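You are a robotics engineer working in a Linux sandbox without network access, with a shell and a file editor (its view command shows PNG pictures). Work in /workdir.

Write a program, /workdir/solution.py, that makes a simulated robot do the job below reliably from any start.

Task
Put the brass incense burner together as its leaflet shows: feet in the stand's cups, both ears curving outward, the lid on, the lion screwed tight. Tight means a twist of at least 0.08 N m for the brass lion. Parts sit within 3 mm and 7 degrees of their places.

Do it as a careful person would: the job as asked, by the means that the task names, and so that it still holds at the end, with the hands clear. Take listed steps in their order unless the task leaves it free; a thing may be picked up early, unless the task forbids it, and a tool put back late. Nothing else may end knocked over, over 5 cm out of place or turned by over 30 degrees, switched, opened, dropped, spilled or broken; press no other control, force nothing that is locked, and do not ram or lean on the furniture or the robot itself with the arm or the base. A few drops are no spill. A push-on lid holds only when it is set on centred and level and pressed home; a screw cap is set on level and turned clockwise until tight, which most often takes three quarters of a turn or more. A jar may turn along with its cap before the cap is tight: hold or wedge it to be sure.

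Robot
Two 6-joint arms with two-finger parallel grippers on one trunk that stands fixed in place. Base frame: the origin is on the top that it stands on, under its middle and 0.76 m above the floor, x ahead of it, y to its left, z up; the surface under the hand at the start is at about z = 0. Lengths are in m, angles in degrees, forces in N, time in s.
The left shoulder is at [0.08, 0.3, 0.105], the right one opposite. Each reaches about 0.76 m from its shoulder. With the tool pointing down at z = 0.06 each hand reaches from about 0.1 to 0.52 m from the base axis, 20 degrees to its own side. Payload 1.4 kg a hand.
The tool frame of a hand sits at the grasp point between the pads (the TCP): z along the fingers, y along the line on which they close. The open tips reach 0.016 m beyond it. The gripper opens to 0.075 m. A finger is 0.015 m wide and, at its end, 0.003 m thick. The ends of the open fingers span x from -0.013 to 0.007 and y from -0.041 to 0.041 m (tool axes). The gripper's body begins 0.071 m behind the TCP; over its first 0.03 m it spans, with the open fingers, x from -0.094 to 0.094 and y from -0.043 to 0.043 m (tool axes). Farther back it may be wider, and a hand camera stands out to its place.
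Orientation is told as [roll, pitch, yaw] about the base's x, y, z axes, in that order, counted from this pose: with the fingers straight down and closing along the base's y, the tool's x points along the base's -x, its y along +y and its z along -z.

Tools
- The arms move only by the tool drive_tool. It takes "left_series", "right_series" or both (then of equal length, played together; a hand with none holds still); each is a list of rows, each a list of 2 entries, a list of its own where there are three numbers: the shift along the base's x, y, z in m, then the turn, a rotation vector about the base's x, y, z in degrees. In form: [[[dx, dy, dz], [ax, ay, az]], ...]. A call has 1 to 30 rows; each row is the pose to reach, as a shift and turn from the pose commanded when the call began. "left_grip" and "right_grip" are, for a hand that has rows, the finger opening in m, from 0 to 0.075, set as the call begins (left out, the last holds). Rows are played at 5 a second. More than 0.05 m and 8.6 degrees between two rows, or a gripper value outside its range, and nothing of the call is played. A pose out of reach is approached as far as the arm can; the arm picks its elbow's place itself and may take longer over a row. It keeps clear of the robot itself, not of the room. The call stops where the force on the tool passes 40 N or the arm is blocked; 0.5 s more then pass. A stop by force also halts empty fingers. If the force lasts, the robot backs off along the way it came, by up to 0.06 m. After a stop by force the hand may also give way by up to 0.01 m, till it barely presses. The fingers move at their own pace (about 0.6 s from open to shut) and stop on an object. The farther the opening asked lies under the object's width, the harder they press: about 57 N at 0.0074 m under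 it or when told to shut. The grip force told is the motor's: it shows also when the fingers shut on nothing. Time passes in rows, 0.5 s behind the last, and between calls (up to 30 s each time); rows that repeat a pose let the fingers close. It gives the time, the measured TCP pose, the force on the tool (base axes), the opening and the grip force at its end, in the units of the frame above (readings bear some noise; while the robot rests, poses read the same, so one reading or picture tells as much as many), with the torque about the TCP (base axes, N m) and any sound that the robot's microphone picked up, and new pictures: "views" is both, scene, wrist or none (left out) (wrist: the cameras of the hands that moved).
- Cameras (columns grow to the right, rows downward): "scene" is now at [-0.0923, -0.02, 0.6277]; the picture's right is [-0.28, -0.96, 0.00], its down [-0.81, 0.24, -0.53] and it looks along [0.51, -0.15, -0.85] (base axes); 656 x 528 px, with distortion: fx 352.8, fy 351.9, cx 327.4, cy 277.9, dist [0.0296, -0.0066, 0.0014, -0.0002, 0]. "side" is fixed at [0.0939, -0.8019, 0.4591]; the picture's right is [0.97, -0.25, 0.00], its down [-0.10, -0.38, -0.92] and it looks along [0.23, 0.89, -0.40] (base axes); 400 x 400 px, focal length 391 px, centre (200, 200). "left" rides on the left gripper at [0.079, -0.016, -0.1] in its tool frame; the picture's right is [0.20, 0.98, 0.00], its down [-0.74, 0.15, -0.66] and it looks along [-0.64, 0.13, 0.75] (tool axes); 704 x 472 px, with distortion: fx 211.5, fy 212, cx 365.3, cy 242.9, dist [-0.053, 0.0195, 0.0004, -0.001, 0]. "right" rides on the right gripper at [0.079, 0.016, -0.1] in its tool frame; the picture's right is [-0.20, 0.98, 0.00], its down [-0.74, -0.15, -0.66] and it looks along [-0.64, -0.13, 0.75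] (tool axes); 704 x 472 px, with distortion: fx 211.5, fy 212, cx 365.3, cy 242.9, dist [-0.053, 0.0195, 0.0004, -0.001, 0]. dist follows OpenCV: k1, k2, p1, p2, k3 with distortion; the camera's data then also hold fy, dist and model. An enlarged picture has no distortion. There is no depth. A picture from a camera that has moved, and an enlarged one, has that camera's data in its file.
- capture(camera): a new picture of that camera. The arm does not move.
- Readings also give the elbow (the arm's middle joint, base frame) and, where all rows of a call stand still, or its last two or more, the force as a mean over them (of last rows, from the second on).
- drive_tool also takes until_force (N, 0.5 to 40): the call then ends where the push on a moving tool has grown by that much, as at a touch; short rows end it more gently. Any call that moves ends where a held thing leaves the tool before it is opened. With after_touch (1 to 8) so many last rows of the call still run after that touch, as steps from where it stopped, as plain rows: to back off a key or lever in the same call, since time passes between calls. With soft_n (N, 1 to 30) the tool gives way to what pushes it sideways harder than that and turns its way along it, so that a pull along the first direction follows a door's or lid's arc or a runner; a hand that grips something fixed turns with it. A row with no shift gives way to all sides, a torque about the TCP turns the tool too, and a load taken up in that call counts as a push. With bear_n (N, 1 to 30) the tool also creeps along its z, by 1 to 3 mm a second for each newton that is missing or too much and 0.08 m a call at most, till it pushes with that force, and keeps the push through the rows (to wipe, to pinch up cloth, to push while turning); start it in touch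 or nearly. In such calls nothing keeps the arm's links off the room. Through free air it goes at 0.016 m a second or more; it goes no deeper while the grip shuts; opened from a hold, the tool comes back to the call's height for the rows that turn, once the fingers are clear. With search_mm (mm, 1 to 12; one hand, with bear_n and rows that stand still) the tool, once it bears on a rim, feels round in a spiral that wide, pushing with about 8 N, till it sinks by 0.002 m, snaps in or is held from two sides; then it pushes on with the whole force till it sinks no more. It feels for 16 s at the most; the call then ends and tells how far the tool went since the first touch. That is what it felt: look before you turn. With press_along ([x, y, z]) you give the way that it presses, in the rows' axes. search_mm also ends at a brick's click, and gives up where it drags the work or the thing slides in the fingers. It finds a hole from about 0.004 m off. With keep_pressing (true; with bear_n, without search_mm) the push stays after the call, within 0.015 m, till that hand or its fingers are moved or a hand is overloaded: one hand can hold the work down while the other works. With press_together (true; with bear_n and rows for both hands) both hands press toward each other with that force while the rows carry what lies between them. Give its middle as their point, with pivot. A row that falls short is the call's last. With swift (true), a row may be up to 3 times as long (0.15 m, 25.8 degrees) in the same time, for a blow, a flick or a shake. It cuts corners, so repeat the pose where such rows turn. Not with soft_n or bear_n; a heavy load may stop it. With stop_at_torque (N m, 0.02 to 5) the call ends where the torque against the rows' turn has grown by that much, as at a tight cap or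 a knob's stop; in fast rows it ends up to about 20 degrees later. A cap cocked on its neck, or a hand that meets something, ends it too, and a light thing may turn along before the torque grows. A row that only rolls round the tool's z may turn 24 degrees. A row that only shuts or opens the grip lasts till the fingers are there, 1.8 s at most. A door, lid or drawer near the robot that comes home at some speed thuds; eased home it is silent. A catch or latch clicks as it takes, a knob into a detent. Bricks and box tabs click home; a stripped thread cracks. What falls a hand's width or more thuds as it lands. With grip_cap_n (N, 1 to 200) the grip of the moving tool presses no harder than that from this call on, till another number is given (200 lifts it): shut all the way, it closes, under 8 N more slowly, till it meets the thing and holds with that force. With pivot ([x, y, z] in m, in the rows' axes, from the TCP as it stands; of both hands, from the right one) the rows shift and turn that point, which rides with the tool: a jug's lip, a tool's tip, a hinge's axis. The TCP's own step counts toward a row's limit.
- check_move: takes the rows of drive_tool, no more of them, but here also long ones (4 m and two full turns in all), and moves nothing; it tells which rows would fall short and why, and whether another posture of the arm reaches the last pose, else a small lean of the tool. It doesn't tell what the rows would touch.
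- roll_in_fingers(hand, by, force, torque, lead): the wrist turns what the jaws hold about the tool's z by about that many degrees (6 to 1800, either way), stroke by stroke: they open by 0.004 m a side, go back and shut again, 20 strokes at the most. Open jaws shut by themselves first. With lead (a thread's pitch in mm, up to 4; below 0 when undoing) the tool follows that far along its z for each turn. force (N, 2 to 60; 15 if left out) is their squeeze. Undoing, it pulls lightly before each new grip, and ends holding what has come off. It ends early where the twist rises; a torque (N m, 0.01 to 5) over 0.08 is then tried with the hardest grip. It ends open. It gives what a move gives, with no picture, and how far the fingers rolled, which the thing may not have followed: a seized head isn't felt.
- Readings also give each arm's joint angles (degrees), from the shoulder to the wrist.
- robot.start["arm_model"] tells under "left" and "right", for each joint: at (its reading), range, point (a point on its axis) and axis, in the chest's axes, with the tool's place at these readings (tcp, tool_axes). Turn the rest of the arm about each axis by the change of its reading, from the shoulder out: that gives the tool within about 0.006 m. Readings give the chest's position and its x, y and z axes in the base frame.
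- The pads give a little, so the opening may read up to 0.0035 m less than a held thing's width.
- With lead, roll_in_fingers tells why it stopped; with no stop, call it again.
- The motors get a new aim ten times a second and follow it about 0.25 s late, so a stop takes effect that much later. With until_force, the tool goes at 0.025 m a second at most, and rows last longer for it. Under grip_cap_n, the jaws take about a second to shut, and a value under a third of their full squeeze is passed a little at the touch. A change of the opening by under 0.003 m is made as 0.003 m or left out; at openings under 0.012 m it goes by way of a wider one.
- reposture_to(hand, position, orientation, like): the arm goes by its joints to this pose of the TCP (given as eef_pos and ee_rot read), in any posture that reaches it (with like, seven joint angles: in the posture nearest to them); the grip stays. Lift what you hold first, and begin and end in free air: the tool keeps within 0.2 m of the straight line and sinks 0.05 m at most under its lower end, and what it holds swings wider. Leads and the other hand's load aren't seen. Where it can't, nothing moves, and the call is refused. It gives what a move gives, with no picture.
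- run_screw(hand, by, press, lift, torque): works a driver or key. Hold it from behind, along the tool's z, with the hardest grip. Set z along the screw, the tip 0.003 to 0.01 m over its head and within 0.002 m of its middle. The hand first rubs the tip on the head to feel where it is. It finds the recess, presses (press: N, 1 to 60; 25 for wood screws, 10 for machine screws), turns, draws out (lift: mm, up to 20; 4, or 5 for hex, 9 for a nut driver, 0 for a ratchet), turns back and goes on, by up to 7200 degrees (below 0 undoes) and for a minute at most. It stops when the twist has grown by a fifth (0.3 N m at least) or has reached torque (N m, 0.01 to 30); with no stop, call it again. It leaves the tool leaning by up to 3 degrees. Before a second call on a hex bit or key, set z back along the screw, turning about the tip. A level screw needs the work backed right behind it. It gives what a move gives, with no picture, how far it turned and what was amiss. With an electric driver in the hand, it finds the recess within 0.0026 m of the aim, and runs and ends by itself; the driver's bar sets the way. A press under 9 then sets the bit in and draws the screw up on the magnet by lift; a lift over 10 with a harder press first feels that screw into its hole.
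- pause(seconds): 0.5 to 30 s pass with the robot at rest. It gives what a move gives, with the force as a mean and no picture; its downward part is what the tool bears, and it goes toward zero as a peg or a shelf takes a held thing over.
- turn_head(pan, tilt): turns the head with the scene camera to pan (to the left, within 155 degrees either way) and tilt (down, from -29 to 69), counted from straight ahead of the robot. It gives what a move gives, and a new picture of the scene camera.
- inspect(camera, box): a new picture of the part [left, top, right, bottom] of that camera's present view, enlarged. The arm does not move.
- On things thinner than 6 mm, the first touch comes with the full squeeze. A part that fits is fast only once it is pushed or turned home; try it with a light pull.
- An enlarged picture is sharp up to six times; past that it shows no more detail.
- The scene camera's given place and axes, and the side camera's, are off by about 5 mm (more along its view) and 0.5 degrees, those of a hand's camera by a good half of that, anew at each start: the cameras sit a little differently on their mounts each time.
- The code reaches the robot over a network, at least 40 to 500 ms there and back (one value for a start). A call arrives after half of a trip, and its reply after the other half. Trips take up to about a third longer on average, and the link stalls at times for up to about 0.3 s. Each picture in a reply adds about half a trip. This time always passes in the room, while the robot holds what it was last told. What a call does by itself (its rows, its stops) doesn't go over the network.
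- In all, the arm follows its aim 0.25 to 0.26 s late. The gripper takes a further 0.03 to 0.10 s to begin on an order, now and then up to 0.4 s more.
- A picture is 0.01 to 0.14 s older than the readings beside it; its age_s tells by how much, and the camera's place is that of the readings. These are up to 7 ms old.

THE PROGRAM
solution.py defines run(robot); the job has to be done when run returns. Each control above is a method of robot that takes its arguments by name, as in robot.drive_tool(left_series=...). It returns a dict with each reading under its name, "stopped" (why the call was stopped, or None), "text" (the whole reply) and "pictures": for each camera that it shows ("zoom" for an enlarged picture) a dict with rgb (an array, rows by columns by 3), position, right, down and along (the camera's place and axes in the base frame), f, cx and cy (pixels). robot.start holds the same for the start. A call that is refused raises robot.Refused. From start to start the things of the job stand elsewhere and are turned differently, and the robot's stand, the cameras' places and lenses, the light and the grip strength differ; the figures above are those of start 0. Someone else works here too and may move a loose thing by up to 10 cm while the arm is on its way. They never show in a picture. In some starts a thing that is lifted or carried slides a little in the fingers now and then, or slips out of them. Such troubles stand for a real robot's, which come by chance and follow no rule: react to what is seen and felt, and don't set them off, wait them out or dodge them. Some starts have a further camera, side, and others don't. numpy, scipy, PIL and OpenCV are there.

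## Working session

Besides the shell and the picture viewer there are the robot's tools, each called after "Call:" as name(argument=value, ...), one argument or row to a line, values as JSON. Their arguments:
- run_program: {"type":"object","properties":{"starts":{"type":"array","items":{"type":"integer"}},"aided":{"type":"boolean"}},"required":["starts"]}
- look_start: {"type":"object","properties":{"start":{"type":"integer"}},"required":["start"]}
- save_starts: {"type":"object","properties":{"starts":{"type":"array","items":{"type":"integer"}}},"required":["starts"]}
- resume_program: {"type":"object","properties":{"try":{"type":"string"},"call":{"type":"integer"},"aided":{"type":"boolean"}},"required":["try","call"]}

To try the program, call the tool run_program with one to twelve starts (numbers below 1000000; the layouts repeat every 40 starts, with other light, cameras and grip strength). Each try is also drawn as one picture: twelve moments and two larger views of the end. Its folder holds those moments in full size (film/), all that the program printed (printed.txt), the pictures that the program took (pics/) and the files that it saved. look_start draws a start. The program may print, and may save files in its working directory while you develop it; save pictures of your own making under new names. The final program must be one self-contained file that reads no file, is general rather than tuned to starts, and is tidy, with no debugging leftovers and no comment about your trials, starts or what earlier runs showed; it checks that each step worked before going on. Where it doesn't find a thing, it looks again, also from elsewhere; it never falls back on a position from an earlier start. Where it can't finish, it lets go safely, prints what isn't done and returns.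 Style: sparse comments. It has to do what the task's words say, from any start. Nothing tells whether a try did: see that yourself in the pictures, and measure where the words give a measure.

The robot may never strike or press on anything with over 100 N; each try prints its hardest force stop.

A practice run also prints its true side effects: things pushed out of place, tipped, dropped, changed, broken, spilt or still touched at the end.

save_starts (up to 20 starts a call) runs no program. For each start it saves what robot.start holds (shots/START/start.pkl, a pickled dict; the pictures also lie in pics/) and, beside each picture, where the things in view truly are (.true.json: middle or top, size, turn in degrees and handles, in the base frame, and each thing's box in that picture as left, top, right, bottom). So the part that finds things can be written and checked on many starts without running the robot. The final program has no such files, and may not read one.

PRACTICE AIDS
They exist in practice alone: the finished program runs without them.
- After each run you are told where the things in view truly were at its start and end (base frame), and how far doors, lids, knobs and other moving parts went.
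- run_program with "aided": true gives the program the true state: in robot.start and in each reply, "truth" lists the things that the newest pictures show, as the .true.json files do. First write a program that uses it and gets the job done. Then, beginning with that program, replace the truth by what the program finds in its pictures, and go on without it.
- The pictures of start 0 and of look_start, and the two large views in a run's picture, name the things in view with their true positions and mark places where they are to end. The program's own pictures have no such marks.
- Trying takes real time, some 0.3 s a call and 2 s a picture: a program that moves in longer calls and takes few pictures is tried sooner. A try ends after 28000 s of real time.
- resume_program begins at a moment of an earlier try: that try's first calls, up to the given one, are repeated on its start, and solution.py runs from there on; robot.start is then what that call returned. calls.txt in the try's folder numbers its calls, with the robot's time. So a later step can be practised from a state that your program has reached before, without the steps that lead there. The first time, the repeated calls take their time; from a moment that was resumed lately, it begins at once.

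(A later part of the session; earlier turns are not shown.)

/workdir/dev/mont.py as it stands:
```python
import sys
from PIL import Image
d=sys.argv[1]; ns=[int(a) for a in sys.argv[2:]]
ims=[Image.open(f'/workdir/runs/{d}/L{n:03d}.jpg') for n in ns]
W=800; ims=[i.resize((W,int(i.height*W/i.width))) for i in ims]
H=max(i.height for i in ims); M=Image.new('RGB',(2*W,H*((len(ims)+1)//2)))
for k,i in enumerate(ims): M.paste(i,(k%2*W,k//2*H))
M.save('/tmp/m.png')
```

View /tmp/m.png

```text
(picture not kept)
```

```bash
cd /workdir/dev && cat src/20_mesh.py src/25_parts.py src/30_vision.py
```

```text
# ---------------------------------------------------------------- meshes (millimetres in, metres out)

def lathe(profile, at=(0, 0, 0), axis=EZ, sides=48):
    """Rings of a turned body, from (radius, height) pairs that run counter-clockwise round its section."""
    axis = unit(axis)
    u = unit(np.cross(EY if abs(axis[1]) < 0.9 else EZ, axis))
    turn = np.arange(sides)[:, None] * 2 * np.pi / sides
    circle = np.cos(turn) * u + np.sin(turn) * np.cross(axis, u)
    return np.array([at + max(r, 1e-3) * circle + h * axis for r, h in profile])


def rod(start, end, r0, r1=None, sides=12):
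    axis = np.subtract(end, start)
    length = np.linalg.norm(axis)
    return lathe([(0, 0), (r0, 0), (r1 or r0, length), (0, length)], start, axis, sides)


def egg(centre, radii, lean=0, sides=20):
    arc = np.linspace(0, np.pi, sides // 2 + 1)
    ball = lathe(zip(np.sin(arc), -np.cos(arc)), sides=sides)
    return (ball * radii) @ rot(EX * lean * DEG).T + centre


def oblong(x, y, z, half_x, half_y, lean=0):
    corners = np.array([[1, -1, 0], [1, 1, 0], [-1, 1, 0], [-1, -1, 0]]) * [half_x, half_y, 0]
    return corners @ rot(EY * lean * DEG).T + [x, y, z]


def capped(rings):
    rings = np.array(rings, float)
    ends = [r.mean(0) + (r - r.mean(0)) * 1e-4 for r in (rings[0], rings[-1])]
    return np.array([ends[0], *rings, ends[1]])


def box(x, y, z0, z1, half_x, half_y):
    return capped([oblong(x, y, z, half_x, half_y) for z in (z0, z1)])


def thinned(points, spacing):
    return points[np.unique(np.round(points[:, :3] / spacing), axis=0, return_index=True)[1]]


def directions(count):
    """Unit vectors spread evenly over the sphere."""
    z, turn = (2 * np.arange(count) + 1) / count - 1, np.arange(count) * np.pi * (3 - 5 ** 0.5)
    return np.c_[np.sqrt(1 - z * z) * np.cos(turn), np.sqrt(1 - z * z) * np.sin(turn), z]


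class Shape:
    """Quads and edges of a body that is made of several stacks of rings."""

    def __init__(self, stacks, crease=32, tone="brass", spacing=2):
        self.tone, self.spacing = tone, spacing * MM
        quads, normals, edges, sides = [], [], [], []
        for rings in stacks:
            rings = rings * MM
            ahead = np.roll(rings, -1, 1)
            q = np.stack([rings[:-1], ahead[:-1], ahead[1:], rings[1:]], 2)
            n = unit(np.cross(q[:, :, 2] - q[:, :, 0], q[:, :, 3] - q[:, :, 1]))
            quads.append(q.reshape(-1, 4, 3))
            normals.append(n.reshape(-1, 3))
            edges += [np.stack([rings[1:-1], ahead[1:-1]], 2), np.stack([rings[:-1], rings[1:]], 2)]
            sides += [np.stack([n[:-1], n[1:]], 2), np.stack([n, np.roll(n, 1, 1)], 2)]
        self.quads, self.normals = np.concatenate(quads), np.concatenate(normals)
        self.edges = np.concatenate([e.reshape(-1, 2, 3) for e in edges])
        self.sides = np.concatenate([s.reshape(-1, 2, 3) for s in sides])
        self.sharp = (self.sides[:, 0] * self.sides[:, 1]).sum(1) < np.cos(crease * DEG)
        corners = self.quads.reshape(-1, 3)
        self.middle = (corners.min(0) + corners.max(0)) / 2
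        self.half = corners.max(0) - self.middle
        self.radius = np.linalg.norm(corners - self.middle, axis=1).max()

    def surface(self):
        """Points all over the surface, each with its normal."""
        points = []
        for q, normal in zip(self.quads, self.normals):
            lengths = np.linalg.norm(q - np.roll(q, -1, 0), axis=1) / self.spacing * 1.5
            s = np.linspace(0, 1, int(lengths[::2].max()) + 2)[:, None, None]
            t = np.linspace(0, 1, int(lengths[1::2].max()) + 2)[:, None]
            grid = ((q[0] + s * (q[1] - q[0])) * (1 - t) + (q[3] + s * (q[2] - q[3])) * t).reshape(-1, 3)
            points.append(np.c_[grid, np.broadcast_to(normal, grid.shape)])
        return thinned(np.concatenate(points), self.spacing)

    def cloud(self):
        return self.surface[:, :3].copy()

    def sparse(self):
        return thinned(self.cloud, self.radius / 10)

    def trees(self):
        return cKDTree(self.cloud), cKDTree(thinned(self.cloud, 0.006))

    def hull(self):
        return self.cloud[ConvexHull(self.cloud).vertices]

    def depth(self, points):
        """How deep the deepest of these points lies inside."""
        points = points[(np.abs(points - self.middle) < self.half).all(1)]
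        distances, index = self.trees[0].query(points)
        depths = ((self.cloud[index] - points) * self.surface[index, 3:]).sum(1)
        return depths[depths > 0.8 * distances].max(initial=0)


# ---------------------------------------------------------------- the parts

FEET = np.array([[38 * np.cos(a), 38 * np.sin(a), 0] for a in np.radians([30, 150, 270])])
SOCKET_OUT, SOCKET_TOP, TENON = 57, 78.3, 17
NECK_TOP, KNOB_TOP, STUD_TOP = 104.2, 42.8, 50


def stand_shape():
    spool = [(0, 0), (63.7, 0), (63.7, 7.2), (56, 9.5), (47, 14), (49.8, 16.6), (61, 21.4), (60.6, 25.8),
             (59.6, 26.4), (0, 26.4)]
    cup = [(0, 26), (12, 26.39), (12, 34.4), (8.2, 34.4), (8.2, 26.5), (0, 26.5)]
    return Shape([lathe(spool)] + [lathe(cup, at, sides=24) for at in FEET])


def bowl_shape():
    belly = [(0, 30), (14, 30), (28.4, 33.9), (39.3, 41.2), (45.4, 49.8), (47.2, 58), (47.3, 68.5), (42.1, 77.1),
             (35.5, 83.3), (29, 88.3), (29, NECK_TOP), (26, NECK_TOP), (26, 60), (0, 60)]
    leg = [(0, 0), (4.2, 0), (6.4, 1.7), (7.4, 9), (6, 17.7), (6.8, 22.4), (9.9, 34), (4.2, 45.3), (0, 45.3)]
    socket = [(51.8, 7.3, 9.3), (SOCKET_TOP, 7.3, 9.3), (SOCKET_TOP, 5.4, 7.4), (75.5, 4.3, 6.3), (58, 4.3, 6.3)]
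    return Shape([lathe(belly)] + [lathe(leg, at, sides=16) for at in FEET]
                 + [capped([oblong(x, 0, *ring) for ring in socket]) for x in (SOCKET_OUT, -SOCKET_OUT)])


def lid_shape():
    dome = [(0, 0), (23.4, 0), (25, 6.8), (33.8, 6.8), (34, 8.3), (30.7, 15.6), (26.2, 20.6), (21.3, 25),
            (15.7, 27.4), (10.8, 29), (10.8, KNOB_TOP), (0, KNOB_TOP)]
    stud = [(0, 42.3), (2.8, KNOB_TOP), (2.8, 49), (2.1, STUD_TOP), (0, STUD_TOP)]
    return Shape([lathe(dome), lathe(stud, sides=16)])


def ear_shape():
    """Origin at the shoulder, tenon down, curving toward x."""
    tenon = [(-TENON, 2.6, 4.7), (2.2 - TENON, 4, 6), (0, 4, 6), (0, 5.5, 9)]
    blade = [(5.5, 17, -5.5, 17, 9), (7.7, 33, -3.5, 33.3, 11), (13.8, 46, 2.6, 48.1, 13),
             (23.6, 55.4, 12.6, 60.5, 15), (33.6, 57.9, 22.6, 65.9, 13)]
    rings = [oblong(0, 0, *ring) for ring in tenon]
    rings += [[[xi, -w, zi], [xi, w, zi], [xo, w, zo], [xo, -w, zo]] for xi, zi, xo, zo, w in blade]
    return Shape([capped(rings)], crease=8)


def lion_shape():
    """Origin under the base, facing -y."""
    stacks = [lathe([(0, 5), (3.1, 5), (3.1, 0), (12, 0), (12, 11), (0, 11)], sides=32),
              egg([0, 2.5, 20.8], [9.3, 14, 10.3], 9, 24), egg([0, -7.5, 35.7], [11, 10.4, 9.9], 0, 24),
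              egg([0, -16.8, 32.1], [6.1, 3.5, 4.4], 0, 16),
              rod([0, 12.6, 25.9], [0, 16.2, 29.6], 3.2, 4.3), rod([0, 16.2, 29.6], [0, 12, 39], 4.3, 1.9)]
    stacks += [rod([x, -9.1, 10.5], [x, -9.1, 25.1], 2.9) for x in (-6, 6)]
    stacks += [egg([10.4 * np.sin(a), -2.7, 35.1 + 10.4 * np.cos(a)], 1.9, 0, 10)
               for a in np.arange(-4, 5) * 31.7 * DEG]
    return Shape(stacks, crease=50)


def block_shape():
    return Shape([box(0, 0, 0, 12, 70, 35)] + [box(x, 0, 11.9, 28, 16.5, 16.5) for x in (-35, 35)],
                 tone="wood", spacing=2.5)


def leaflet_shape():
    """Origin in the middle of its front edge. The room behind it counts as part of it."""
    return Shape([capped([oblong(0, 225, 0, 210, 225), oblong(0, 293, 265, 210, 157)])], spacing=8)


SHAPES = {"stand": stand_shape(), "bowl": bowl_shape(), "lid": lid_shape(), "ear": ear_shape(),
          "lion": lion_shape(), "block": block_shape(), "leaflet": leaflet_shape()}

# Which of its own directions points down when a part rests on the table, the usual ways first.
UPRIGHT = (0, 0, -1)
RESTS = {"stand": [UPRIGHT], "bowl": [UPRIGHT], "block": [UPRIGHT], "lid": [UPRIGHT, (0.81, 0, 0.59)],
         "ear": [(-0.03, 1, -0.09), (-0.03, -1, -0.09), (0.93, 0, -0.38), (-0.92, 0, 0.38)],
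         "lion": [UPRIGHT, (-0.95, 0.3, 0.11), (0.95, 0.3, 0.11), (1, -0.1, 0.1), (-1, -0.1, 0.1), (0, -0.97, -0.25)]}


def resting(kind, down, xy=(0, 0), yaw=0):
    """The pose of a part that rests on the table with its middle over xy."""
    shape, down = SHAPES[kind], unit(down)
    axes = rot(EZ * yaw) @ rot(unit(np.cross(down, -EZ)) * np.arccos(-down[2]))
    return pose([*(xy - (axes @ shape.middle)[:2]), -(shape.hull @ axes[2]).min()], axes)


# Sections of a finger: z, the x of its sloping edge, and the y of its inner and outer face.
FINGER = np.array([(-60, -79, 2.7, 24.4), (-52.5, -63.3, 2.3, 23.3), (-39.5, -50, 1.7, 18.6), (-23.5, -36, 0.9, 11.5),
                   (-7.5, -22, 0, 5.7), (14.2, -2.2, -1, 2.3)])


def finger_section(z):
    return [np.interp(z, FINGER[:, 0], column) for column in FINGER.T[1:]]


def fingers_shape(gap):
    """Both fingers in the hand's frame, gap millimetres apart."""
    rings = np.array([[[6.3, gap / 2 + inner, z], [6.3, gap / 2 + outer, z], [far, gap / 2 + outer, z],
                       [far, gap / 2 + inner, z]] for z, far, inner, outer in FINGER])
    return Shape([capped(rings), capped(rings[:, ::-1] * [1, -1, 1])], crease=50, tone="dark", spacing=4)


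PALM = Shape([box(-43, 0, -87, -61, 50, 50), rod([-44, 0, -200], [-44, 0, -87], 32)], tone="dark")


# ---------------------------------------------------------------- fitting meshes to pictures

class Body:
    """A rigid thing: its pose, where it is expected before a fit, and the covariance of that."""

    def __init__(self, T, shape=None, spread=None):
        self.shape = shape
        self.expect(T, spread)

    def expect(self, T, spread):
        self.T, self.expected, self.doubt = T, T, spread


class Rider:
    """A shape that goes wherever a body goes."""

    def __init__(self, body, shape):
        self.body, self.shape = body, shape

    @property
    def T(self):
        return self.body.T


def doubt(xy, z, tilt, yaw):
    return np.diag([xy * MM, xy * MM, z * MM, tilt * DEG, tilt * DEG, yaw * DEG]) ** 2


def camera_pose(picture):
    axes = np.array([picture["right"], picture["down"], picture["along"]]).T
    return pose(picture["position"], Rotation.from_matrix(axes).as_matrix())


def brassiness(rgb):
    red, green, blue = np.moveaxis(rgb, -1, 0)
    return (np.minimum(red, 1.5 * green) - blue) / (red + blue + 12)


def likeness(rgb, tone):
    """How well colours suit a material, from 0 to 1."""
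    warmth = brassiness(rgb)
    if tone == "dark":
        return np.clip((190 - rgb.max(-1)) / 90, 0, 1) * np.clip((0.3 - warmth) / 0.15, 0, 1)
    return np.clip((warmth - 0.2) / (0.3 if tone == "brass" else 0.1), 0, 1)


class View:
    """An undistorted picture from a camera that rides on a body."""

    def __init__(self, picture, body, mount=None):
        self.body, self.mount = body, np.eye(4) if mount is None else mount
        self.f = np.array([picture["f"], picture.get("fy", picture["f"])])
        self.centre = np.array([picture["cx"], picture["cy"]]) - 0.5
        self.lens = picture.get("dist")
        self.matrix = np.array([[self.f[0], 0, self.centre[0]], [0, self.f[1], self.centre[1]], [0, 0, 1]])
        self.rgb = np.asarray(picture["rgb"])
        if self.lens is not None:
            self.rgb = cv2.undistort(self.rgb, self.matrix, np.array(self.lens, float))
        self.size = np.array(self.rgb.shape[1::-1])
        self.blurred = {}

    @property
    def T(self):
        return self.body.T @ self.mount

    def project(self, points):
        p = apply(inv(self.T), points)
        return p[..., :2] / np.maximum(p[..., 2:], 1e-3) * self.f + self.centre

    def rays(self, pixels):
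        xy = (np.asarray(pixels, float) - self.centre) / self.f
        return np.concatenate([xy, np.ones_like(xy[..., :1])], -1) @ self.T[:3, :3].T

    def on_level(self, pixels, height):
        rays, eye = self.rays(pixels), self.T[:3, 3]
        return eye + rays * (height - eye[2]) / np.minimum(rays[..., 2:], -1e-3)

    def inside(self, pixels, margin=0):
        return ((pixels > margin) & (pixels < self.size - 1 - margin)).all(-1)

    def smooth(self, scale):
        if scale not in self.blurred:
            self.blurred[scale] = cv2.GaussianBlur(self.rgb.astype(np.float32), (0, 0), 0.6 * scale)
        return self.blurred[scale]

    def hidden(self, points, bodies):
        """Which of these points lie behind one of the bodies."""
        eye = self.T[:3, 3]
        covered = np.zeros(len(points), bool)
        for body in bodies:
            back, shape = inv(body.T), body.shape
            local_eye = apply(back, eye)
            rays = apply(back, points) - local_eye
            near = np.flatnonzero(~covered & (np.linalg.norm(
                np.cross(unit(rays), shape.middle - local_eye), axis=1) < shape.radius))
            if not len(near):
                continue
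            reach = ((shape.quads[:, 0] - local_eye) * shape.normals).sum(1)
            front = reach < 0
            quads, rays = shape.quads[front] - local_eye, rays[near]
            walls = unit(np.cross(quads, np.roll(quads, -1, 1)) * 1e6).astype(np.float32)
            probe = rays.astype(np.float32)
            i, j = np.nonzero((probe @ walls[:, 0].T <= 0) & (probe @ walls[:, 2].T <= 0))
            hit = ((probe[i] * walls[j, 1]).sum(1) <= 0) & ((probe[i] * walls[j, 3]).sum(1) <= 0)
            i, j = i[hit], j[hit]
            share = reach[front][j] / np.minimum((rays[i] * shape.normals[front][j]).sum(1), -1e-12)
            covered[near[i[(1 - share) * np.linalg.norm(rays[i], axis=1) > 0.5 * MM]]] = True
        return covered

    def contour(self, body, blockers, count=260):
        """Visible outline and crease points of a body: places, picture normals, outline flags, sources."""
        shape, eye = body.shape, apply(inv(body.T), self.T[:3, 3])
        ray = unit(shape.edges.mean(1) - eye)
        facing = (shape.sides * ray[:, None]).sum(2) < 0
        outline = facing[:, 0] != facing[:, 1]
        index = np.flatnonzero(outline | (shape.sharp & facing[:, 0]))
        normal = np.cross(shape.edges[index, 1] - shape.edges[index, 0], ray[index])
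        length = np.cumsum(np.linalg.norm(normal, axis=1))
        step = np.interp((np.arange(2 * count) + 0.5) * length[-1] / (2 * count),
                         np.r_[0, length], np.arange(len(index) + 1))
        index, normal, share = index[step.astype(int)], unit(normal[step.astype(int)]), step[:, None] % 1
        outward = unit(shape.sides[index].sum(1))
        normal *= np.where((normal * outward).sum(1) < 0, -1, 1)[:, None]
        local = shape.edges[index, 0] * (1 - share) + shape.edges[index, 1] * share
        points = apply(body.T, local)
        keep = np.flatnonzero(self.inside(self.project(points), 4))
        lifted = local + 0.15 * MM * np.where(outline[index, None], normal, outward)
        keep = keep[~self.hidden(apply(body.T, lifted[keep]), blockers)]
        across = unit((normal[keep] @ body.T[:3, :3].T @ self.T[:3, :3])[:, :2])
        return points[keep], across, outline[index[keep]], (index[keep], share[keep])

    def edges_near(self, pixels, across, outline, span, tone):
        """The four likeliest edges on each point's normal: offsets in pixels and strengths."""
        scale = max(1, int(round(span / 9)))
        reach = int(np.ceil(span / scale)) + 4
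        steps = np.arange(-reach, reach + 1) * scale
        line = pixels[:, None] + steps[:, None] * across[:, None]
        along = across[:, None, ::-1] * [1, -1] * 1.5 * scale
        colour = sum(cv2.remap(self.smooth(scale), (line + k * along).astype(np.float32), None,
                               cv2.INTER_LINEAR, borderMode=cv2.BORDER_REPLICATE) for k in (-1, 0, 1)) / 3
        slope = np.linalg.norm(np.gradient(colour, axis=1), axis=2)
        suits = likeness(colour, tone)

        def at(values, k):
            return values[:, 3 + k:values.shape[1] - 3 + k]

        before, here, after = at(slope, -1), at(slope, 0), at(slope, 1)
        ridge = np.maximum(here - np.minimum(at(slope, -3), at(slope, 3)) - 0.7, 0)
        strength = ridge / (ridge + 0.04 * (at(colour.max(2), 0) + 40))
        inner, outer = at(suits, -2), at(suits, 2)
        strength *= np.where(outline[:, None], 0.45 * inner + 0.55 * np.maximum(inner - outer, 0),
                             0.45 * np.minimum(inner, outer))
        strength *= (here > before) & (here >= after)
        place = steps[3:-3] + scale * np.clip(
            0.5 * (after - before) / np.maximum(2 * here - before - after, 1e-6), -0.5, 0.5)
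        best = np.argsort(-strength, 1)[:, :4]
        return np.take_along_axis(place, best, 1), np.take_along_axis(strength, best, 1)


class Match:
    """The edges found near one body's contour in one view."""

    def __init__(self, view, body, blockers, span):
        self.view, self.body = view, body
        self.points, across, self.outline, self.source = view.contour(body, blockers)
        self.valid = len(self.points) >= 12
        if not self.valid:
            return
        T = view.T
        p = apply(inv(T), self.points)
        self.pixels, self.across = view.project(self.points), across
        self.pull = (np.c_[across, -(across * p[:, :2] / p[:, 2:]).sum(1)] * view.f[0] / p[:, 2:]) @ T[:3, :3].T
        self.per_mm = np.median(view.f[0] / p[:, 2]) * MM
        self.span = max(span * self.per_mm, 2.5)
        self.grain = max(0.7, 0.2 * self.per_mm)
        self.places, self.strengths = view.edges_near(self.pixels, across, self.outline, self.span, body.shape.tone)

    def jacobian(self, free):
        J = np.zeros((len(self.points), 6 * len(free)))
        for body, sign in ((self.body, 1), (self.view.body, -1)):
            if body in free:
                k = 6 * free.index(body)
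                J[:, k:k + 6] += sign * np.c_[self.pull, np.cross(self.points - body.T[:3, 3], self.pull)]
        return J

    def targets(self, moved, width):
        """Where each point is drawn to and how firmly."""
        width = max(width * self.span, self.grain)
        like = self.strengths * np.exp(-0.5 * ((self.places - moved[:, None]) / width) ** 2)
        total = like.sum(1) + 1e-9
        return (like * self.places).sum(1) / total, total / (total + 0.25) * 0.25 / width ** 2

    def support(self):
        """How much of the contour lies on an edge, from 0 to 1."""
        near = np.exp(-0.5 * (self.places / (1.5 * self.grain)) ** 2)
        return (np.minimum(self.strengths / 0.2, 1) * near).max(1).sum() / (len(near) + 8)


def fit(views, bodies, free, blockers=(), spans=(5, 2.5, 1.2, 1.2), links=()):
    """Moves the free bodies till the meshes lie on the pictures' edges. Returns each body's support per view.

    A link (body, carrier, relative pose, doubt) keeps a body near its place on another."""
    blockers = [*bodies, *(b for b in blockers if b not in bodies)]
    for span in spans:
        matches = [m for m in (Match(v, b, blockers, span) for v in views for b in bodies) if m.valid]
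        jacobians = [m.jacobian(free) for m in matches]
        firm = block_diag(*(np.linalg.inv(body.doubt) for body in free))
        wanted = firm @ np.concatenate([offset(body.expected, body.T) for body in free])
        for body, carrier, relative, slack in links:
            rows = np.zeros((6, 6 * len(free)))
            i, j = 6 * free.index(body), 6 * free.index(carrier)
            rows[:, i:i + 6], rows[:, j:j + 6] = np.eye(6), -lever(body.T[:3, 3] - carrier.T[:3, 3])
            weighted = rows.T @ np.linalg.inv(slack)
            firm, wanted = firm + weighted @ rows, wanted + weighted @ offset(carrier.T @ relative, body.T)
        step = np.zeros(6 * len(free))
        for width in np.geomspace(0.6, 0.15, 14):
            A, b = firm.copy(), wanted.copy()
            for match, J in zip(matches, jacobians):
                goal, weight = match.targets(J @ step, width)
                A += (J.T * weight) @ J
                b += J.T @ (weight * goal)
            step = np.linalg.solve(A, b)
        for k, body in enumerate(free):
            body.T = nudge(body.T, step[6 * k:6 * k + 6])
    left = np.linalg.inv(firm + 0.3 * (A - firm))
    for k, body in enumerate(free):
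        body.doubt_left = left[6 * k:6 * k + 6, 6 * k:6 * k + 6]
    return {(v, b): m.support() for v in views for b in bodies for m in [Match(v, b, blockers, 1)] if m.valid}


def aim(view, bodies, blockers, degrees):
    """Swings a camera so that the bodies' outlines fall on the edges of the brass in its picture."""
    found = [view.contour(body, [*bodies, *blockers], 100) for body in bodies]
    points, across, outline = (np.concatenate([f[k] for f in found]) for k in range(3))
    if outline.sum() < 20:
        return
    T, across = view.T, across[outline]
    local = apply(inv(T), points[outline])
    gap = max(2, int(view.f[0] * 0.5 * DEG))
    brass = likeness(view.smooth(gap), "brass")
    grid = np.arange(-degrees, degrees + 0.1, 0.5) * DEG
    swings = np.array(list(itertools.product(grid, grid, grid[::4])))
    p = local @ Rotation.from_rotvec(swings).as_matrix()
    pixels = p[..., :2] / p[..., 2:] * view.f + view.centre
    inner, outer = (cv2.remap(brass, (pixels + k * gap * across).astype(np.float32), None, cv2.INTER_LINEAR,
                              borderMode=cv2.BORDER_REPLICATE) for k in (-1, 1))
    best = swings[np.argmax((inner - 0.8 * outer).mean(1) - 0.05 * (swings ** 2).sum(1) / grid[0] ** 2)]
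    view.body.T = T @ pose(axes=rot(best)) @ inv(view.mount)
```

```bash
cd /workdir/dev && python3 mont.py 043_start86 49 50; grep -n "checkpoint" ../runs/043_start86/log.txt | sed -n 8,12p; ls ../runs/043_start86/pics | wc -l; sed -n 1,12p ../runs/043_start86/calls.txt | cut -c1-150
```

```text
128: 611 checkpoint 08 call 338
136: 648 checkpoint 09 call 357
144: 682 checkpoint 10 call 376
164: 778 checkpoint 11 call 422
174: 822 checkpoint 12 call 440
660
1 0.8 s reposture_to
2 1.6 s reposture_to
3 7.3 s drive_tool
4 12.1 s drive_tool
5 12.2 s inspect
6 12.4 s inspect
7 12.6 s inspect
8 12.8 s inspect
9 12.9 s capture
10 22.8 s drive_tool
11 22.9 s inspect
12 23.1 s inspect
```

```bash
cd /workdir/dev && awk '$2>=626 && $2<=632' ../runs/043_start86/calls.txt; ls ../runs/043_start86/pics | sed -n 1,6p; awk '$2<=630.5 && ($4=="inspect"||$4=="capture")' ../runs/043_start86/calls.txt | wc -l;  awk '$2>=186 && $2<=189' ../runs/043_start58/calls.txt; awk '$2<=188.6 && ($4=="inspect"||$4=="capture")' ../runs/043_start58/calls.txt | wc -l; awk '$2>=158 && $2<=160' ../runs/043_start58/calls.txt
```

```text
340 626.8 s drive_tool
341 626.9 s inspect
342 627.1 s inspect
343 629.6 s drive_tool
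344 629.7 s inspect
345 629.9 s inspect
346 630.2 s inspect
347 630.4 s inspect
348 632.0 s drive_tool
000_left.json
000_left.png
000_right.json
000_right.png
000_scene.json
000_scene.png
159
88 188.2 s drive_tool
89 188.4 s inspect
90 188.7 s inspect
91 189.0 s inspect
46
72 158.7 s drive_tool
73 158.9 s inspect
74 159.2 s inspect
```

```bash
cd /workdir/dev; ls; wc -l src/*.py; cat mk.sh mkd.sh; ls /workdir/runs | tail -20
```

```text
P.pkl
a.py
b.py
ba.py
c.py
cells.py
ck.py
cks
ds.py
ds_006_start18.pkl
ds_006_start2.pkl
ds_006_start23.pkl
e1.py
e2.py
e3.py
e4.py
e5.py
e6.py
e7.py
e8.py
ed.py
em.py
exp
fg.py
hs.pkl
ims.pkl
jl.py
kin.py
lib.py
m0.png
m1.png
m2.png
m3.png
m4.png
mk.sh
mkd.sh
mke.sh
mont.py
o1.txt
o2.txt
p1.py
pm.py
src
src_bak1
src_bak2
src_bak3
src_bak4
src_v1
summ.py
t1.py
t10.py
t11.py
t12.py
t2.py
t20.py
t21.py
t22.py
t23.py
t24.py
t25.py
t26.py
t27.py
t3.py
t30.py
t31.py
t32.py
t33.py
t34.py
t35.py
t36.py
t37.py
t4.py
t40.py
t41.py
t42.py
t43.py
t44.py
t45.py
t5.py
t50.py
t51.py
t52.py
t53.py
t54.py
t55.py
t6.py
t60.py
t61.py
t62.py
t63.py
t64.py
t7.py
t70.py
t71.py
t8.py
t9.py
t_kin.py
util.py
v1.png
v2.png
    81 src/00_math.py
    76 src/10_kin.py
   108 src/20_mesh.py
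    98 src/25_parts.py
   250 src/30_vision.py
    35 src/35_pictures.py
   120 src/37_search.py
   102 src/40_arm.py
   182 src/45_hand.py
   347 src/50_table.py
   189 src/55_paths.py
   127 src/60_plan.py
   276 src/65_steps.py
   188 src/70_handle.py
   155 src/80_screw.py
   127 src/89_job.py
  2461 total
#!/bin/bash
cd /workdir/dev; cat "$@" > ../solution.py
#!/bin/bash
cd /workdir/dev; cat src/[0-8]*.py exp/dbg.py exp/full.py > ../solution.py
for a in "$@"; do echo "$a" >> ../solution.py; done
python3 -c "import ast;ast.parse(open('/workdir/solution.py').read())" && echo built
042_start54
042_start55
042_start58
042_start65
042_start66
042_start67
042_start68
042_start69
043_start58
043_start66
043_start67
043_start80
043_start81
043_start82
043_start83
043_start84
043_start85
043_start86
043_start87
043_start88
```

```bash
cd /workdir/dev; cat src/25_parts.py; cat src/89_job.py
```

```text
# ---------------------------------------------------------------- the parts

FEET = np.array([[38 * np.cos(a), 38 * np.sin(a), 0] for a in np.radians([30, 150, 270])])
SOCKET_OUT, SOCKET_TOP, TENON = 57, 78.3, 17
NECK_TOP, KNOB_TOP, STUD_TOP = 104.2, 42.8, 50


def stand_shape():
    spool = [(0, 0), (63.7, 0), (63.7, 7.2), (56, 9.5), (47, 14), (49.8, 16.6), (61, 21.4), (60.6, 25.8),
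             (59.6, 26.4), (0, 26.4)]
    cup = [(0, 26), (12, 26.39), (12, 34.4), (8.2, 34.4), (8.2, 26.5), (0, 26.5)]
    return Shape([lathe(spool)] + [lathe(cup, at, sides=24) for at in FEET])


def bowl_shape():
    belly = [(0, 30), (14, 30), (28.4, 33.9), (39.3, 41.2), (45.4, 49.8), (47.2, 58), (47.3, 68.5), (42.1, 77.1),
             (35.5, 83.3), (29, 88.3), (29, NECK_TOP), (26, NECK_TOP), (26, 60), (0, 60)]
    leg = [(0, 0), (4.2, 0), (6.4, 1.7), (7.4, 9), (6, 17.7), (6.8, 22.4), (9.9, 34), (4.2, 45.3), (0, 45.3)]
    socket = [(51.8, 7.3, 9.3), (SOCKET_TOP, 7.3, 9.3), (SOCKET_TOP, 5.4, 7.4), (75.5, 4.3, 6.3), (58, 4.3, 6.3)]
    return Shape([lathe(belly)] + [lathe(leg, at, sides=16) for at in FEET]
                 + [capped([oblong(x, 0, *ring) for ring in socket]) for x in (SOCKET_OUT, -SOCKET_OUT)])


def lid_shape():
    dome = [(0, 0), (23.4, 0), (25, 6.8), (33.8, 6.8), (34, 8.3), (30.7, 15.6), (26.2, 20.6), (21.3, 25),
            (15.7, 27.4), (10.8, 29), (10.8, KNOB_TOP), (0, KNOB_TOP)]
    stud = [(0, 42.3), (2.8, KNOB_TOP), (2.8, 49), (2.1, STUD_TOP), (0, STUD_TOP)]
    return Shape([lathe(dome), lathe(stud, sides=16)])


def ear_shape():
    """Origin at the shoulder, tenon down, curving toward x."""
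    tenon = [(-TENON, 2.6, 4.7), (2.2 - TENON, 4, 6), (0, 4, 6), (0, 5.5, 9)]
    blade = [(5.5, 17, -5.5, 17, 9), (7.7, 33, -3.5, 33.3, 11), (13.8, 46, 2.6, 48.1, 13),
             (23.6, 55.4, 12.6, 60.5, 15), (33.6, 57.9, 22.6, 65.9, 13)]
    rings = [oblong(0, 0, *ring) for ring in tenon]
    rings += [[[xi, -w, zi], [xi, w, zi], [xo, w, zo], [xo, -w, zo]] for xi, zi, xo, zo, w in blade]
    return Shape([capped(rings)], crease=8)


def lion_shape():
    """Origin under the base, facing -y."""
    stacks = [lathe([(0, 5), (3.1, 5), (3.1, 0), (12, 0), (12, 11), (0, 11)], sides=32),
              egg([0, 2.5, 20.8], [9.3, 14, 10.3], 9, 24), egg([0, -7.5, 35.7], [11, 10.4, 9.9], 0, 24),
              egg([0, -16.8, 32.1], [6.1, 3.5, 4.4], 0, 16),
              rod([0, 12.6, 25.9], [0, 16.2, 29.6], 3.2, 4.3), rod([0, 16.2, 29.6], [0, 12, 39], 4.3, 1.9)]
    stacks += [rod([x, -9.1, 10.5], [x, -9.1, 25.1], 2.9) for x in (-6, 6)]
    stacks += [egg([10.4 * np.sin(a), -2.7, 35.1 + 10.4 * np.cos(a)], 1.9, 0, 10)
               for a in np.arange(-4, 5) * 31.7 * DEG]
    return Shape(stacks, crease=50)


def block_shape():
    return Shape([box(0, 0, 0, 12, 70, 35)] + [box(x, 0, 11.9, 28, 16.5, 16.5) for x in (-35, 35)],
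                 tone="wood", spacing=2.5)


def leaflet_shape():
    """Origin in the middle of its front edge. The room behind it counts as part of it."""
    return Shape([capped([oblong(0, 225, 0, 210, 225), oblong(0, 293, 265, 210, 157)])], spacing=8)


SHAPES = {"stand": stand_shape(), "bowl": bowl_shape(), "lid": lid_shape(), "ear": ear_shape(),
          "lion": lion_shape(), "block": block_shape(), "leaflet": leaflet_shape()}

# Which of its own directions points down when a part rests on the table, the usual ways first.
UPRIGHT = (0, 0, -1)
RESTS = {"stand": [UPRIGHT], "bowl": [UPRIGHT], "block": [UPRIGHT], "lid": [UPRIGHT, (0.81, 0, 0.59)],
         "ear": [(-0.03, 1, -0.09), (-0.03, -1, -0.09), (0.93, 0, -0.38), (-0.92, 0, 0.38)],
         "lion": [UPRIGHT, (-0.95, 0.3, 0.11), (0.95, 0.3, 0.11), (1, -0.1, 0.1), (-1, -0.1, 0.1), (0, -0.97, -0.25)]}


def resting(kind, down, xy=(0, 0), yaw=0):
    """The pose of a part that rests on the table with its middle over xy."""
    shape, down = SHAPES[kind], unit(down)
    axes = rot(EZ * yaw) @ rot(unit(np.cross(down, -EZ)) * np.arccos(-down[2]))
    return pose([*(xy - (axes @ shape.middle)[:2]), -(shape.hull @ axes[2]).min()], axes)


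# Sections of a finger: z, the x of its sloping edge, and the y of its inner and outer face.
FINGER = np.array([(-60, -79, 2.7, 24.4), (-52.5, -63.3, 2.3, 23.3), (-39.5, -50, 1.7, 18.6), (-23.5, -36, 0.9, 11.5),
                   (-7.5, -22, 0, 5.7), (14.2, -2.2, -1, 2.3)])


def finger_section(z):
    return [np.interp(z, FINGER[:, 0], column) for column in FINGER.T[1:]]


def fingers_shape(gap):
    """Both fingers in the hand's frame, gap millimetres apart."""
    rings = np.array([[[6.3, gap / 2 + inner, z], [6.3, gap / 2 + outer, z], [far, gap / 2 + outer, z],
                       [far, gap / 2 + inner, z]] for z, far, inner, outer in FINGER])
    return Shape([capped(rings), capped(rings[:, ::-1] * [1, -1, 1])], crease=50, tone="dark", spacing=4)


PALM = Shape([box(-43, 0, -87, -61, 50, 50), rod([-44, 0, -200], [-44, 0, -87], 32)], tone="dark")


# ---------------------------------------------------------------- the job

ATTEMPTS = 20


class Job(Screwing):
    """Takes one step at a time from what the cameras show, and starts afresh after any trouble."""

    def undone(self):
        left = [f"the {part.kind} is not in its place" for part in self.pieces if not part.home]
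        return left if self.tight else [*left, "the lion is not screwed tight"]

    def survey(self):
        self.park(*self.arms)
        self.overview()
        if not self.stand.sure:
            self.search([self.stand])
        if not self.stand.sure:
            raise Trouble("the stand is not to be found")
        for arm in self.arms:
            if arm.misses % 3 == 2 and not arm.held:
                arm.forget()
        if not all(arm.calibrated for arm in self.arms):
            for arm in self.arms:
                if not arm.calibrated:
                    self.calibrate(arm)
                    self.park(arm)
            self.search([part for part in self.parts if not part.sure])

    def deliver(self, move):
        if move.seat is not None:
            self.seat(move.arm, move.seat)
        elif move.taken:
            self.hand_over(move.arm, move.target, move.taken)
        else:
            self.put_down(move.arm, move.target)

    def advance(self):
        """Makes the next move of the assembly."""
        steps = self.schedule()
        due = steps[0].part
        if not due.sure:
            if due.astray or due.T is None:
                self.search([due])
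            if not due.sure:
                due.astray = True
                raise Trouble(f"the {due.kind} is not to be found")
        toppled = not self.bowl.home and not self.holder(self.bowl) and self.bowl.T[2, 2] < 0.96
        part, move = (self.bowl, self.righting()) if toppled else self.choose(steps)
        if not move:
            return self.shove(part, *self.shoving(part))
        try:
            if toppled:
                return self.stand_up(move.arm, move.grip, move.target)
            if not move.arm.held:
                self.pick(move.arm, part, move.grip)
                if not move.arm.held or np.linalg.norm(offset(inv(move.arm.hold), move.grip.hand)[3:]) > 7 * DEG:
                    return
            self.deliver(move)
        except Trouble:
            self.shun(part, move)
            raise

    def lose(self, arm):
        """Takes a load that is no longer held to have fallen, into its seat if it was just over it."""
        arm.expect()
        part, arm.held, arm.weight = arm.held, None, 0
        part.sure, part.astray, part.last_place = False, True, part.middle
        seat, miss = self.nearest_seat(part, part.T)
        part.T = None
        if np.linalg.norm(miss[:3]) < 0.03:
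            part.carrier, part.seat, part.T = self.carrier_of(part), seat, self.carrier_of(part).T @ seat

    def withdraw(self):
        """Frees the hands from whatever they were at. A load stays in the hand unless it is in its seat."""
        for arm in sorted(self.arms, key=lambda arm: bool(arm.held)):
            arm.play([arm.q + arm.lead(arm.q)] * 4)
            if arm.held and (arm.gap < 0.5 * arm.grip.width or self.sunk(arm)):
                self.lose(arm)
            if not arm.held:
                arm.set_grip(arm.opening)
            if np.abs(arm.q - arm.parking).max() > 5 * DEG:
                self.back_off(arm)
                with contextlib.suppress(Blocked):
                    self.park(arm)

    def work(self):
        self.survey()
        for _ in range(30):
            if not self.undone():
                return
            if all(part.home for part in self.pieces):
                self.screw()
            else:
                self.tight = False
                self.advance()
            if not any(arm.held for arm in self.arms):
                self.survey()

    def let_go(self):
        self.withdraw()
        for arm in self.arms:
            if arm.held:
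                self.put_down(arm, self.put_away(arm.held).target)
                self.park(arm)


def run(robot):
    job, mishaps = Job(robot), (Trouble, robot.Refused, ValueError)
    for arm in job.arms:
        with contextlib.suppress(*mishaps):
            arm.follow([arm.tucked(0), arm.parking])
    for attempt in range(ATTEMPTS):
        try:
            if attempt:
                job.withdraw()
            job.work()
            break
        except mishaps as trouble:
            print("Trying again:", trouble)
    for _ in range(3 if job.undone() else 0):
        with contextlib.suppress(*mishaps):
            job.let_go()
            break
    print("Not done: " + "; ".join(job.undone()) if job.undone() else "The burner is assembled.")
```

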